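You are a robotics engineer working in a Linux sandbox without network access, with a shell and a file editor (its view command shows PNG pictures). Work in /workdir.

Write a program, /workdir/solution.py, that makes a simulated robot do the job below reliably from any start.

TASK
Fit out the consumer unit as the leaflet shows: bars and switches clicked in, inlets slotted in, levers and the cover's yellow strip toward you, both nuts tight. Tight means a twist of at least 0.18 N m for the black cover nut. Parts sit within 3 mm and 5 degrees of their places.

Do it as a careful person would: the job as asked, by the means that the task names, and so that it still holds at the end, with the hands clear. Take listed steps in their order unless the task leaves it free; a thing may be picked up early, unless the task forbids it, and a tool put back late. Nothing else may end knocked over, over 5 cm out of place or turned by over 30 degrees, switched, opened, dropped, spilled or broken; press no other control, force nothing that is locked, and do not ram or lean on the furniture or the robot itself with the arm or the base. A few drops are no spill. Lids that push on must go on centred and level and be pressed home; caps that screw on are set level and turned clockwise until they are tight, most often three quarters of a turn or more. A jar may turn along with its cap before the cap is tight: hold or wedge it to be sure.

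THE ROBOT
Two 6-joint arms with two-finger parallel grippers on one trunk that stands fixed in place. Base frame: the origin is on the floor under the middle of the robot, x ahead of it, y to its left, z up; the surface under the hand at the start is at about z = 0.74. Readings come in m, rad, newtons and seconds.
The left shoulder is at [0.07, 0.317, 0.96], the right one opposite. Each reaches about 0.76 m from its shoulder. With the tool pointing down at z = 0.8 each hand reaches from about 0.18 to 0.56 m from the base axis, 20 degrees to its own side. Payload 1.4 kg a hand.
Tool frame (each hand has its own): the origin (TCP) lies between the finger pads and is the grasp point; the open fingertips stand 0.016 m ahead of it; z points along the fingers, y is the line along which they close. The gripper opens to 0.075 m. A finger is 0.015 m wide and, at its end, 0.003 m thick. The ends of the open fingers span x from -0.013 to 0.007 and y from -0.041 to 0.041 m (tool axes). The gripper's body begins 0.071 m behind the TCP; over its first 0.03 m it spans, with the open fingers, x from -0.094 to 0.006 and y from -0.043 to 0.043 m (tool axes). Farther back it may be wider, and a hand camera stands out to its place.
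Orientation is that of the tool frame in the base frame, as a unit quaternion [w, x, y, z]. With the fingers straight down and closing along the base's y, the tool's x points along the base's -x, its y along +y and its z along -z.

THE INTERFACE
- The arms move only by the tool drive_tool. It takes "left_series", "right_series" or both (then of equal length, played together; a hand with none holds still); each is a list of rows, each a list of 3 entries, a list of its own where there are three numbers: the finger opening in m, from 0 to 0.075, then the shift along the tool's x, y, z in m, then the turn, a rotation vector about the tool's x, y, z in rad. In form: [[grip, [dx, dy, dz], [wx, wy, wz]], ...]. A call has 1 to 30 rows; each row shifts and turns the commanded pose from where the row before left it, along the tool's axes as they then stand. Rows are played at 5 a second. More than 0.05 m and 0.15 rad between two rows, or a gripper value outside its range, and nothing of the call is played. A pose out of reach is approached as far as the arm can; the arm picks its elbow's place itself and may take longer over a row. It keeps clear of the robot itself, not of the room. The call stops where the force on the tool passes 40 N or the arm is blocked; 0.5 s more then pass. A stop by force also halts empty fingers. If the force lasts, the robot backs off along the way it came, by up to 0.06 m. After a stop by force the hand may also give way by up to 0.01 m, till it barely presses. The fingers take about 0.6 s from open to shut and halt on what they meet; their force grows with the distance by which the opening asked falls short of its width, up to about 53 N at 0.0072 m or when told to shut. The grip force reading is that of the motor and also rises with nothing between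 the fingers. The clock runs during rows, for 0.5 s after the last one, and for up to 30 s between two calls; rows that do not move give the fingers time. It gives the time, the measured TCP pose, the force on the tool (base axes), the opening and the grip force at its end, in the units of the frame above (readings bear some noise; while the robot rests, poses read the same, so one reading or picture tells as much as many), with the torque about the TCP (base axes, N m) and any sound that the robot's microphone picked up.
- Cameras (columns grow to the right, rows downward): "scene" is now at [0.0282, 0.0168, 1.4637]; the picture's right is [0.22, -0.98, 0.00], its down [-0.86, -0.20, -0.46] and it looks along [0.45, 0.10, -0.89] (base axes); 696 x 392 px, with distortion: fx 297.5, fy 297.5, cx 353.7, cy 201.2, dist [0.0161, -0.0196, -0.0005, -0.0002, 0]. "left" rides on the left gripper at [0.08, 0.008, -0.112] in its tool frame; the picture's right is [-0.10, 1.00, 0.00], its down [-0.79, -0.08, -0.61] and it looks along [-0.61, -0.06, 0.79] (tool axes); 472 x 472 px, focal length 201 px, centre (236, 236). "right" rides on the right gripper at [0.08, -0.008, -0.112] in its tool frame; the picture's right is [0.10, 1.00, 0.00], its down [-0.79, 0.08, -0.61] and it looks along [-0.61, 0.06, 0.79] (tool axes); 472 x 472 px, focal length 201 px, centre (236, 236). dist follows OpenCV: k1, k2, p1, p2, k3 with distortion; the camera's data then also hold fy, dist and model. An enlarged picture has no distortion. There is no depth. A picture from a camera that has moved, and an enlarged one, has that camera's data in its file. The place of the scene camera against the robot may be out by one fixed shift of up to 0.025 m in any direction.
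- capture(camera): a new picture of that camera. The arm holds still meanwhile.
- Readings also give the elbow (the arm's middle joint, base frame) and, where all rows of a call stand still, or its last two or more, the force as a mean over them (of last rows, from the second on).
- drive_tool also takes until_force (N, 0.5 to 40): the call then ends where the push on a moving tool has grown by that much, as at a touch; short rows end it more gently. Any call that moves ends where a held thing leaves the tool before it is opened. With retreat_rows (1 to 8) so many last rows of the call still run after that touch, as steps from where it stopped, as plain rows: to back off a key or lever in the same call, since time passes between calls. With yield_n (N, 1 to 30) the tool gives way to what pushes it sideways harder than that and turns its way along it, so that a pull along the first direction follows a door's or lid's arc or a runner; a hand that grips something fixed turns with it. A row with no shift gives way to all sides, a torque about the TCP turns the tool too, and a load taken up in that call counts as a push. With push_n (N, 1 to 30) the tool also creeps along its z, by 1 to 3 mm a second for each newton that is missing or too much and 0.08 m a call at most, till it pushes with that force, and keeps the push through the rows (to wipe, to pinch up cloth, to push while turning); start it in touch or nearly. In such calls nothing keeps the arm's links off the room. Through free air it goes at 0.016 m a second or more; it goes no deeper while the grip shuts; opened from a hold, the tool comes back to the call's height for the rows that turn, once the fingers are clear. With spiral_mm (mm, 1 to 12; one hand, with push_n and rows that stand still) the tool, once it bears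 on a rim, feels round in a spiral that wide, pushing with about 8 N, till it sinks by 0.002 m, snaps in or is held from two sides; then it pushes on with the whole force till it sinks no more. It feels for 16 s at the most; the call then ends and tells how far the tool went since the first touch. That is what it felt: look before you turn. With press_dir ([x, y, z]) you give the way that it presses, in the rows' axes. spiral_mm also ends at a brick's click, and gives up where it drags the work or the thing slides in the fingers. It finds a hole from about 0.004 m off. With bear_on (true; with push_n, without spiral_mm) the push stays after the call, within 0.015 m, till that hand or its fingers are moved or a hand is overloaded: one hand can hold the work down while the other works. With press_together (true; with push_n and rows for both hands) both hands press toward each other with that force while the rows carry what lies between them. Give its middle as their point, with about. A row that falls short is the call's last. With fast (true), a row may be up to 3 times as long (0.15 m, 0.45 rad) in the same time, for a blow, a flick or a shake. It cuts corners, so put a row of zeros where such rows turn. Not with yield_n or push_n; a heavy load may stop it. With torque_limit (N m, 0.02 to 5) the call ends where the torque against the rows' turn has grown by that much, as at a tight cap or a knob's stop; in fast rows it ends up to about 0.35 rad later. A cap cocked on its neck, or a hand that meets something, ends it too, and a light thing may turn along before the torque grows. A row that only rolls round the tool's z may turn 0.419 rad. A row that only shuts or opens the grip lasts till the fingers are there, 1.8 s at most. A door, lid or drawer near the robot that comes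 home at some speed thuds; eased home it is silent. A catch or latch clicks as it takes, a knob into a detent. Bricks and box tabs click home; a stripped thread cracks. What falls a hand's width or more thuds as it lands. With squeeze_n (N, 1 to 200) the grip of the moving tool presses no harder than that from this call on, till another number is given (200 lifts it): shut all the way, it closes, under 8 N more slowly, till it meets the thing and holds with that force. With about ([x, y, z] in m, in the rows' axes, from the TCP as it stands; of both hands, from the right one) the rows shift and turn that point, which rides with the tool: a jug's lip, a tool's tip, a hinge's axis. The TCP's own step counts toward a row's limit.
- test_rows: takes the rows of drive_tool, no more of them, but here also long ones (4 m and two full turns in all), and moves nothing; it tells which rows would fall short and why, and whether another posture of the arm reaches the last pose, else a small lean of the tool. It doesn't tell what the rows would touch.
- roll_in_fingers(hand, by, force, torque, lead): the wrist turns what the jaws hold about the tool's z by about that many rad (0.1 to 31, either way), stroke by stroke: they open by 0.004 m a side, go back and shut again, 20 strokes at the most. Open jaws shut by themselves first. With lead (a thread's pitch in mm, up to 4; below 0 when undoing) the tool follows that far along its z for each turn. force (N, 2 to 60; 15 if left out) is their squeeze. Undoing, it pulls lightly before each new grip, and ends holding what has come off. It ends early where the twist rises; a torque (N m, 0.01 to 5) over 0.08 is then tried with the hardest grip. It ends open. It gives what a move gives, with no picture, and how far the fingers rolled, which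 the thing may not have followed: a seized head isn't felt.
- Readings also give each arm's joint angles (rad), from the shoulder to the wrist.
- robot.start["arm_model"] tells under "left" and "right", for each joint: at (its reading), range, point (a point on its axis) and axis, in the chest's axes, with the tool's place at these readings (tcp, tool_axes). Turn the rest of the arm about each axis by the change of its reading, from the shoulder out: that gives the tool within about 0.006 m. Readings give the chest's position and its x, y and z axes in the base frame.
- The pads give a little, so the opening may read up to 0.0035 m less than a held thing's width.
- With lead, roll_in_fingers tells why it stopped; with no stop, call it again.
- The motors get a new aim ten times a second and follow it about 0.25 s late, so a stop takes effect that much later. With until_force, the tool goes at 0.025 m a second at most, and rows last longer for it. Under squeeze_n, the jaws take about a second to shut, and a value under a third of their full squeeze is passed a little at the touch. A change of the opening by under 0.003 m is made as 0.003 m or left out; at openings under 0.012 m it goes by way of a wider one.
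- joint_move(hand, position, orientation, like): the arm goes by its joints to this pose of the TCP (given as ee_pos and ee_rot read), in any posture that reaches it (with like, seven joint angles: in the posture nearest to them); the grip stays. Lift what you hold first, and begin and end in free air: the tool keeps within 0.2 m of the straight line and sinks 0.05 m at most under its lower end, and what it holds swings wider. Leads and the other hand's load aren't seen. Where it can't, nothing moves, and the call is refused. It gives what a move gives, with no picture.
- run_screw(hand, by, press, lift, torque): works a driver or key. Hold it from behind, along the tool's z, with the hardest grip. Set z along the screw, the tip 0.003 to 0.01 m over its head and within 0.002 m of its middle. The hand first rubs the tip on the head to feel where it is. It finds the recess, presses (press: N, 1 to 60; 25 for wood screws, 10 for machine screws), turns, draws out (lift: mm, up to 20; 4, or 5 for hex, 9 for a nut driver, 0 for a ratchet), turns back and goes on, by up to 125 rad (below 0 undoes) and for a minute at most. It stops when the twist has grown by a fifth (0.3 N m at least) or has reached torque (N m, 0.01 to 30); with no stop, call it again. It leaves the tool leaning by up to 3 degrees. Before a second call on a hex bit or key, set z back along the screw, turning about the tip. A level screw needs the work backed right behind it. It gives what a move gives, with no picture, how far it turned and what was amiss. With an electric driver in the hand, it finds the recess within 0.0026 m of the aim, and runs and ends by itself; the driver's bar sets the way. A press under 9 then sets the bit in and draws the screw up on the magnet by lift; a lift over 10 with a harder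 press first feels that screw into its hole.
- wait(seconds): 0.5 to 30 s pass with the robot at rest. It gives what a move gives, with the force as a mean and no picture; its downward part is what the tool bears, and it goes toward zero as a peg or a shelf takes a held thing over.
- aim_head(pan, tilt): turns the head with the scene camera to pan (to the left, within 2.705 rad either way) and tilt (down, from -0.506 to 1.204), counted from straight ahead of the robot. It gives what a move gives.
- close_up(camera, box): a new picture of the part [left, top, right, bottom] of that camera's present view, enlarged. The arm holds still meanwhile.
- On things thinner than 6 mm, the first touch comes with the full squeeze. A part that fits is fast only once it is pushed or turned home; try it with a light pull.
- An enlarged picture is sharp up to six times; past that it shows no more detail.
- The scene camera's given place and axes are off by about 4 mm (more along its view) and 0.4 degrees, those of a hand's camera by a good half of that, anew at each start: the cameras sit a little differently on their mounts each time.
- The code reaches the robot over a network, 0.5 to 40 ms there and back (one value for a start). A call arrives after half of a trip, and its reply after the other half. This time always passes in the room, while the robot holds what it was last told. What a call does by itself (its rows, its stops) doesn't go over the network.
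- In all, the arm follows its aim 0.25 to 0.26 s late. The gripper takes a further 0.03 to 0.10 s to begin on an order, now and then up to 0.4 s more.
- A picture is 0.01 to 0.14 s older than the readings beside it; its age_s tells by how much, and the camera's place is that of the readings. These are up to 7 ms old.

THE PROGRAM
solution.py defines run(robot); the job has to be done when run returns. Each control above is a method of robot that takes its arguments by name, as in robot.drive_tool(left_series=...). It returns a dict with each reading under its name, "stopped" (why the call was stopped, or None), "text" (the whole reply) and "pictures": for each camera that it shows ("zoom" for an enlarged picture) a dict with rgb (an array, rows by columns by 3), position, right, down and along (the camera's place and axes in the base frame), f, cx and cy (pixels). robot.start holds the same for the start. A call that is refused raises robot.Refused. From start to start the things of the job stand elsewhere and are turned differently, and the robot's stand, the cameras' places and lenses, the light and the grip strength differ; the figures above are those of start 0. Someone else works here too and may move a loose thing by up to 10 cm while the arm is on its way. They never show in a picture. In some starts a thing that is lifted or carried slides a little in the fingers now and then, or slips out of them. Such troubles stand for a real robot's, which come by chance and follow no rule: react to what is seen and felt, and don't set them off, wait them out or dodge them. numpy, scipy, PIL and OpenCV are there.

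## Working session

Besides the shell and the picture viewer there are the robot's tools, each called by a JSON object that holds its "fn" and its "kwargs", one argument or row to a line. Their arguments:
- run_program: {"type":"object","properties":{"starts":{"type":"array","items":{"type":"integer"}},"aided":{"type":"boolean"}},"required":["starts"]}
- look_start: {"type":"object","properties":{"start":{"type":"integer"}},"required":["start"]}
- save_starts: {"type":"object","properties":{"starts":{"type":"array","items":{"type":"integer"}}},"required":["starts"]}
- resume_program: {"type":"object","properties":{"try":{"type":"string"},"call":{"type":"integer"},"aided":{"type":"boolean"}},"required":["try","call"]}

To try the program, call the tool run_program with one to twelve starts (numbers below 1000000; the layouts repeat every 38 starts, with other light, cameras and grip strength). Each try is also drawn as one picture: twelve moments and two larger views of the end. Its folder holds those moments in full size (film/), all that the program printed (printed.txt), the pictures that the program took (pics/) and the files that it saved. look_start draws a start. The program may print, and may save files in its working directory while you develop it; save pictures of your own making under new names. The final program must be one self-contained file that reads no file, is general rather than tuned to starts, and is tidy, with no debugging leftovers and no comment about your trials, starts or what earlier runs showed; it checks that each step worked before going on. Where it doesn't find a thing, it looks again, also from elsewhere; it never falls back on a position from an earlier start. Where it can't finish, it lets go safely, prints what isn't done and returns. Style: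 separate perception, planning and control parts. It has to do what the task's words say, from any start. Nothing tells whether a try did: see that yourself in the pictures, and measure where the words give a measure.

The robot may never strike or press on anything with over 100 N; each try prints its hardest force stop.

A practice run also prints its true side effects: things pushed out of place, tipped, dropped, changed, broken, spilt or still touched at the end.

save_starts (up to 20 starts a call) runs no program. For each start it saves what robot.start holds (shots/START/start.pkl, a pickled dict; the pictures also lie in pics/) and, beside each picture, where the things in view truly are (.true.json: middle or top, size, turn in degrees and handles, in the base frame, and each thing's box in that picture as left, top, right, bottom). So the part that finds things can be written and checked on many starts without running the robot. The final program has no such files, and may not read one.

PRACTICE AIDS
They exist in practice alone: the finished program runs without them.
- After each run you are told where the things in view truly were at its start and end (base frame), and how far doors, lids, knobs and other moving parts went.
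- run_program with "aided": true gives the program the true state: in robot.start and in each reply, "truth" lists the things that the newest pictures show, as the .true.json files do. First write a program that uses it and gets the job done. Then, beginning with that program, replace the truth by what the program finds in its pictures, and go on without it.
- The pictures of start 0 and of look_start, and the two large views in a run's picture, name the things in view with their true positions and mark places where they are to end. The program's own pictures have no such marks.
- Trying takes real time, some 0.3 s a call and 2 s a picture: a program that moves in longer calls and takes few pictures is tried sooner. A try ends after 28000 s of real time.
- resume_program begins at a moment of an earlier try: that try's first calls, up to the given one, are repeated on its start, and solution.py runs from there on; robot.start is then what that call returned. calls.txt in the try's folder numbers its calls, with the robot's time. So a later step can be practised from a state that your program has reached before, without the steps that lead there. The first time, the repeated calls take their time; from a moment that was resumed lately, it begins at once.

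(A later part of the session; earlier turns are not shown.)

{"fn": "resume_program", "kwargs": {
  "try": "067_start245",
  "call": 917
}}

```text
start 245: the program ran to its end; ended at 1684 s after 40 calls; force stops 0; side effects: none; picture: runs/069_start245/film.png
truly, at the start (base frame, m): cable inlet middle [0.204, 0.008, 0.758], turned -57.0 degrees; cable inlet middle [0.271, -0.018, 0.758], turned -160.0 degrees; cable inlet middle [0.215, -0.076, 0.758], turned -39.0 degrees; cable inlet middle [0.487, -0.195, 0.758], turned -127.0 degrees; white front cover middle [0.323, -0.447, 0.763], turned -97.0 degrees; red main switch middle [0.588, 0.3, 0.758], turned 120.0 degrees; blue earth leakage switch middle [0.694, 0.214, 0.758], turned -112.0 degrees; narrow circuit breaker middle [0.511, 0.132, 0.776], turned -137.0 degrees; narrow circuit breaker middle [0.443, 0.38, 0.776], turned -119.0 degrees; narrow circuit breaker middle [0.458, 0.308, 0.776], turned -101.0 degrees; blue earth leakage switch middle [0.579, 0.207, 0.776], turned -99.0 degrees; narrow circuit breaker middle [0.45, 0.251, 0.776], turned -86.0 degrees; narrow circuit breaker middle [0.429, 0.204, 0.776], turned -98.0 degrees; narrow circuit breaker middle [0.377, 0.174, 0.776], turned -103.0 degrees; green earth bar middle [0.318, 0.277, 0.746], turned 26.0 degrees; blue neutral bar middle [0.254, 0.139, 0.746], turned 151.0 degrees
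truly, at the end (base frame, m): cable inlet middle [0.463, -0.169, 0.762], turned -103.0 degrees; cable inlet middle [0.502, -0.006, 0.762], turned -104.0 degrees; cable inlet middle [0.477, -0.115, 0.762], turned 77.0 degrees; cable inlet middle [0.489, -0.061, 0.762], turned -103.0 degrees; white front cover middle [0.406, -0.069, 0.785], turned -103.0 degrees; red main switch middle [0.426, 0.019, 0.783], turned -103.0 degrees; blue earth leakage switch middle [0.397, -0.105, 0.783], turned -103.0 degrees; narrow circuit breaker middle [0.386, -0.149, 0.783], turned -103.0 degrees; narrow circuit breaker middle [0.382, -0.167, 0.783], turned -103.0 degrees; narrow circuit breaker middle [0.39, -0.132, 0.783], turned -103.0 degrees; blue earth leakage switch middle [0.418, -0.017, 0.783], turned -103.0 degrees; narrow circuit breaker middle [0.403, -0.078, 0.783], turned -103.0 degrees; narrow circuit breaker middle [0.407, -0.061, 0.783], turned -104.0 degrees; narrow circuit breaker middle [0.411, -0.043, 0.783], turned -104.0 degrees; green earth bar middle [0.359, 0.023, 0.756], turned -103.0 degrees; blue neutral bar middle [0.341, -0.054, 0.756], turned -103.0 degrees
right [0.3739, -0.1943, 0.826] 0.0365
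open cw -1.7/-1.0:0.02 -3.4/-2.7:0.04 -5.2/-4.4:0.02 -6.9/-6.1:0.05 -8.6/-7.9:0.03 -10.3/-9.6:0.05 -12.0/-11.3:0.02 -13.8/-13.0:0.02
open ccw -12.0/-11.9:0.00 -10.3/-10.3:-0.01 -8.6/-8.7:-0.03 -6.9/-6.7:-0.06
grip 0.0236
shut ccw -6.2/-6.6:-0.05 -5.5/-6.1:-0.07 -4.8/-5.6:-0.08 -4.1/-4.6:-0.11 -3.4/-3.6:-0.03 -2.8/-3.0:-0.06 -2.1/-2.4:-0.08 -1.4/-1.6:0.03 -0.7/-1.0:-0.04 -0.0/-0.8:-0.10 0.7/-0.4:-0.21 1.4/-0.2:-0.19 2.1/0.4:-0.24 2.8/1.2:-0.25 3.4/1.9:-0.28 4.1/2.2:-0.42
shut ccw 6.4/3.9:-0.38 8.7/5.6:-0.46 11.0/8.3:-0.46 13.3/10.7:-0.38 15.6/13.3:-0.48
```

```bash
cd /workdir/runs; sed -n 812,826p 068_start250/calls.txt | tr '\n' '|'; echo; sed -n 1066,1098p 068_start252/calls.txt | tr '\n' '|'
```

```text
812 1366.7 s drive_tool|813 1375.6 s drive_tool|814 1376.5 s drive_tool|815 1382.7 s drive_tool|816 1382.8 s close_up|817 1384.2 s drive_tool|818 1385.7 s drive_tool|819 1386.6 s drive_tool|820 1388.8 s drive_tool|821 1388.8 s close_up|822 1391.3 s drive_tool|823 1392.7 s joint_move|824 1398.7 s drive_tool|825 1399.4 s joint_move|826 1406.1 s drive_tool|
1066 1955.0 s drive_tool|1067 1955.0 s close_up|1068 1956.4 s drive_tool|1069 1959.3 s drive_tool|1070 1961.1 s drive_tool|1071 1963.8 s drive_tool|1072 1963.8 s close_up|1073 1965.5 s drive_tool|1074 1973.3 s drive_tool|1075 1974.2 s drive_tool|1076 1980.2 s drive_tool|1077 1980.2 s close_up|1078 1981.8 s drive_tool|1079 1983.3 s drive_tool|1080 1984.2 s drive_tool|1081 1985.4 s drive_tool|1082 1985.4 s close_up|1083 1987.0 s drive_tool|1084 1996.8 s drive_tool|1085 1997.9 s drive_tool|1086 1998.9 s drive_tool|1087 2005.5 s drive_tool|1088 2006.4 s drive_tool|1089 2006.4 s close_up|1090 2008.0 s drive_tool|1091 2009.3 s drive_tool|1092 2010.3 s drive_tool|1093 2011.6 s drive_tool|1094 2011.6 s close_up|1095 2014.2 s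 drive_tool|1096 2015.0 s joint_move|1097 2021.6 s drive_tool|1098 2023.5 s drive_tool|
```

{"fn": "resume_program", "kwargs": {
  "try": "068_start252",
  "call": 1094
}}

```text
start 252: the program ran to its end; ended at 2052 s after 40 calls; force stops 0; side effects: none; picture: runs/070_start252/film.png
truly, at the start (base frame, m): cable inlet middle [0.632, 0.019, 0.758], turned -40.0 degrees; cable inlet middle [0.286, -0.079, 0.758], turned -41.0 degrees; cable inlet middle [0.354, -0.183, 0.758], turned -36.0 degrees; cable inlet middle [0.249, -0.23, 0.758], turned -153.0 degrees; white front cover middle [0.413, -0.481, 0.763], turned -141.0 degrees; red main switch middle [0.369, 0.398, 0.758], turned -11.0 degrees; blue earth leakage switch middle [0.749, 0.302, 0.758], turned -28.0 degrees; narrow circuit breaker middle [0.614, 0.11, 0.776], turned -113.0 degrees; narrow circuit breaker middle [0.351, 0.303, 0.776], turned -86.0 degrees; narrow circuit breaker middle [0.529, 0.333, 0.776], turned -87.0 degrees; blue earth leakage switch middle [0.622, 0.238, 0.758], turned 155.0 degrees; narrow circuit breaker middle [0.45, 0.259, 0.776], turned -86.0 degrees; narrow circuit breaker middle [0.44, 0.204, 0.776], turned -80.0 degrees; narrow circuit breaker middle [0.409, 0.153, 0.776], turned -102.0 degrees; green earth bar middle [0.635, 0.464, 0.746], turned 42.0 degrees; blue neutral bar middle [0.326, 0.015, 0.746], turned -69.0 degrees
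truly, at the end (base frame, m): cable inlet middle [0.556, -0.159, 0.762], turned 83.0 degrees; white front cover middle [0.486, -0.066, 0.785], turned -97.0 degrees; red main switch middle [0.496, 0.024, 0.783], turned -96.0 degrees; blue earth leakage switch middle [0.482, -0.102, 0.783], turned -96.0 degrees; narrow circuit breaker middle [0.474, -0.166, 0.783], turned -97.0 degrees; narrow circuit breaker middle [0.487, -0.057, 0.783], turned -96.0 degrees; narrow circuit breaker middle [0.477, -0.148, 0.783], turned -97.0 degrees; blue earth leakage switch middle [0.492, -0.012, 0.783], turned -96.0 degrees; narrow circuit breaker middle [0.479, -0.129, 0.783], turned -97.0 degrees; narrow circuit breaker middle [0.485, -0.075, 0.783], turned -96.0 degrees; narrow circuit breaker middle [0.489, -0.039, 0.783], turned -96.0 degrees; green earth bar middle [0.429, 0.021, 0.756], turned -97.0 degrees; blue neutral bar middle [0.42, -0.059, 0.756], turned 83.0 degrees; black cover nut middle [0.502, 0.071, 0.809], turned 47.0 degrees; black cover nut middle [0.47, -0.203, 0.809], turned -19.0 degrees; leaflet middle [0.773, -0.099, 0.873], turned -97.0 degrees
right [0.4676, -0.2038, 0.8264] 0.0364
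open cw -1.7/-0.8:0.01 -3.4/-2.4:0.01 -5.2/-4.0:0.00 -6.9/-5.5:0.01 -8.6/-7.1:0.03 -10.3/-8.8:0.07 -12.0/-11.1:0.00 -13.8/-12.4:0.04
open ccw -12.0/-11.6:-0.01 -10.3/-9.7:-0.01 -8.6/-8.1:-0.03 -6.9/-6.7:-0.02
grip 0.0231
shut ccw -6.2/-6.3:-0.09 -5.5/-6.1:-0.20 -4.8/-5.8:-0.23 -4.1/-5.4:-0.28 -3.4/-5.0:-0.31 -2.8/-4.4:-0.32 -2.1/-3.8:-0.36 -1.4/-3.3:-0.38 -0.7/-2.7:-0.40 -0.0/-1.9:-0.37 0.7/-1.5:-0.48 1.4/-1.0:-0.43 2.1/0.1:-0.36 2.8/0.4:-0.43 3.4/1.0:-0.45 4.1/1.6:-0.44
shut ccw 6.4/4.0:-0.44 8.7/5.9:-0.49 11.0/9.1:-0.47 13.3/11.2:-0.40 15.6/13.8:-0.44
```

{"fn": "resume_program", "kwargs": {
  "try": "068_start250",
  "call": 821
}}

```text
start 250: the program ran to its end; ended at 1429 s after 40 calls; force stops 0; side effects: none; picture: runs/071_start250/film.png
truly, at the start (base frame, m): cable inlet middle [0.291, 0.169, 0.758], turned 108.0 degrees; cable inlet middle [0.234, 0.156, 0.758], turned 101.0 degrees; cable inlet middle [0.553, 0.133, 0.758], turned 144.0 degrees; cable inlet middle [0.266, 0.027, 0.758], turned -88.0 degrees; white front cover middle [0.387, -0.382, 0.763], turned -110.0 degrees; red main switch middle [0.603, 0.23, 0.758], turned -100.0 degrees; blue earth leakage switch middle [0.511, 0.412, 0.758], turned 109.0 degrees; narrow circuit breaker middle [0.507, 0.203, 0.776], turned -88.0 degrees; narrow circuit breaker middle [0.374, 0.414, 0.776], turned -87.0 degrees; narrow circuit breaker middle [0.493, 0.297, 0.776], turned -69.0 degrees; blue earth leakage switch middle [0.249, 0.349, 0.758], turned 93.0 degrees; narrow circuit breaker middle [0.363, 0.349, 0.776], turned -94.0 degrees; narrow circuit breaker middle [0.393, 0.273, 0.776], turned -88.0 degrees; narrow circuit breaker middle [0.373, 0.215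, 0.776], turned -88.0 degrees; green earth bar middle [0.328, 0.276, 0.746], turned -78.0 degrees; blue neutral bar middle [0.227, 0.461, 0.746], turned -143.0 degrees
truly, at the end (base frame, m): cable inlet middle [0.522, 0.038, 0.762], turned 92.0 degrees; cable inlet middle [0.525, -0.018, 0.762], turned 92.0 degrees; cable inlet middle [0.52, 0.093, 0.762], turned -88.0 degrees; white front cover middle [0.445, 0.007, 0.785], turned -88.0 degrees; red main switch middle [0.44, 0.097, 0.783], turned -88.0 degrees; blue earth leakage switch middle [0.442, 0.061, 0.783], turned -88.0 degrees; narrow circuit breaker middle [0.446, -0.057, 0.783], turned -88.0 degrees; narrow circuit breaker middle [0.448, -0.094, 0.783], turned -88.0 degrees; narrow circuit breaker middle [0.444, -0.003, 0.783], turned -88.0 degrees; blue earth leakage switch middle [0.445, -0.03, 0.783], turned -88.0 degrees; narrow circuit breaker middle [0.447, -0.076, 0.783], turned -88.0 degrees; narrow circuit breaker middle [0.443, 0.015, 0.783], turned -88.0 degrees; narrow circuit breaker middle [0.443, 0.034, 0.783], turned -88.0 degrees; green earth bar middle [0.375, 0.084, 0.756], turned -87.0 degrees; blue neutral bar middle [0.381, -0.076, 0.756], turned 92.0 degrees; blue neutral bar middle [0.378, 0.004, 0.756], turned -87.0 degrees
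left [0.4335, 0.1371, 0.8262] 0.0363
open cw -1.7/-0.8:0.04 -3.4/-2.4:0.03 -5.2/-4.3:0.02 -6.9/-5.7:0.01 -8.6/-7.3:0.03 -10.3/-9.2:0.04 -12.0/-11.1:0.00 -13.8/-12.3:0.07
open ccw -12.0/-11.8:-0.01 -10.3/-10.4:0.02 -8.6/-8.4:-0.02 -6.9/-6.9:-0.06
grip 0.0231
shut ccw -6.2/-6.6:0.02 -5.5/-6.2:-0.17 -4.8/-6.2:-0.18 -4.1/-5.9:-0.28 -3.4/-5.4:-0.33 -2.8/-4.8:-0.38 -2.1/-4.4:-0.36 -1.4/-3.8:-0.48 -0.7/-3.4:-0.41 -0.0/-2.8:-0.42 0.7/-2.3:-0.43 1.4/-1.6:-0.47 2.1/-0.9:-0.46 2.8/-0.4:-0.51 3.4/0.1:-0.46 4.1/1.0:-0.49
shut ccw 6.4/3.2:-0.61 8.7/5.5:-0.49 11.0/8.1:-0.47 13.3/10.7:-0.41 15.6/12.6:-0.49
```

```bash
cd /workdir && cp dev/final_v3.py solution.py && md5sum solution.py && md5sum runs/06[25678]_start*/solution.py | cut -c1-32 | sort | uniq -c && python3 -c "import ast,importlib.util as u;s=u.spec_from_file_location('s','solution.py');m=u.module_from_spec(s);s.loader.exec_module(m);print(m.run)" && grep -nE "open\(|pickle|truth|imread|imwrite|np\.load|np\.save" solution.py; for r in runs/06[25678]_start*; do echo "${r##*start}:$(tail -1 $r/printed.txt | cut -c1-8)"; done | tr '\n' ' '; head -16 solution.py
```

```text
f5767fc583596708e0c5fc2a841dc2db  solution.py
     38 f5767fc583596708e0c5fc2a841dc2db
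<function run at 0x7f15a7df5440>
215:The cons 216:The cons 217:The cons 218:The cons 219:The cons 220:The cons 221:The cons 222:The cons 223:The cons 224:The cons 225:The cons 226:The cons 227:The cons 228:The cons 229:The cons 230:Not done 231:The cons 232:The cons 233:The cons 234:The cons 235:The cons 236:The cons 237:The cons 238:The cons 239:The cons 240:The cons 241:The cons 242:The cons 243:The cons 244:The cons 245:The cons 246:Not done 247:The cons 248:The cons 249:The cons 250:The cons 251:The cons 252:The cons """Fits out a consumer unit with two arms: bars, inlets, switches, cover and nuts.

The file has five parts: geometry, models of the things, perception, planning, control.
Poses are 4 x 4 matrices; lengths are in metres unless a model table says millimetres.
"""
import collections
import contextlib
import copy
import functools
import itertools

import cv2
import numpy as np
from scipy.spatial import ConvexHull, KDTree
from scipy.spatial.transform import Rotation
```

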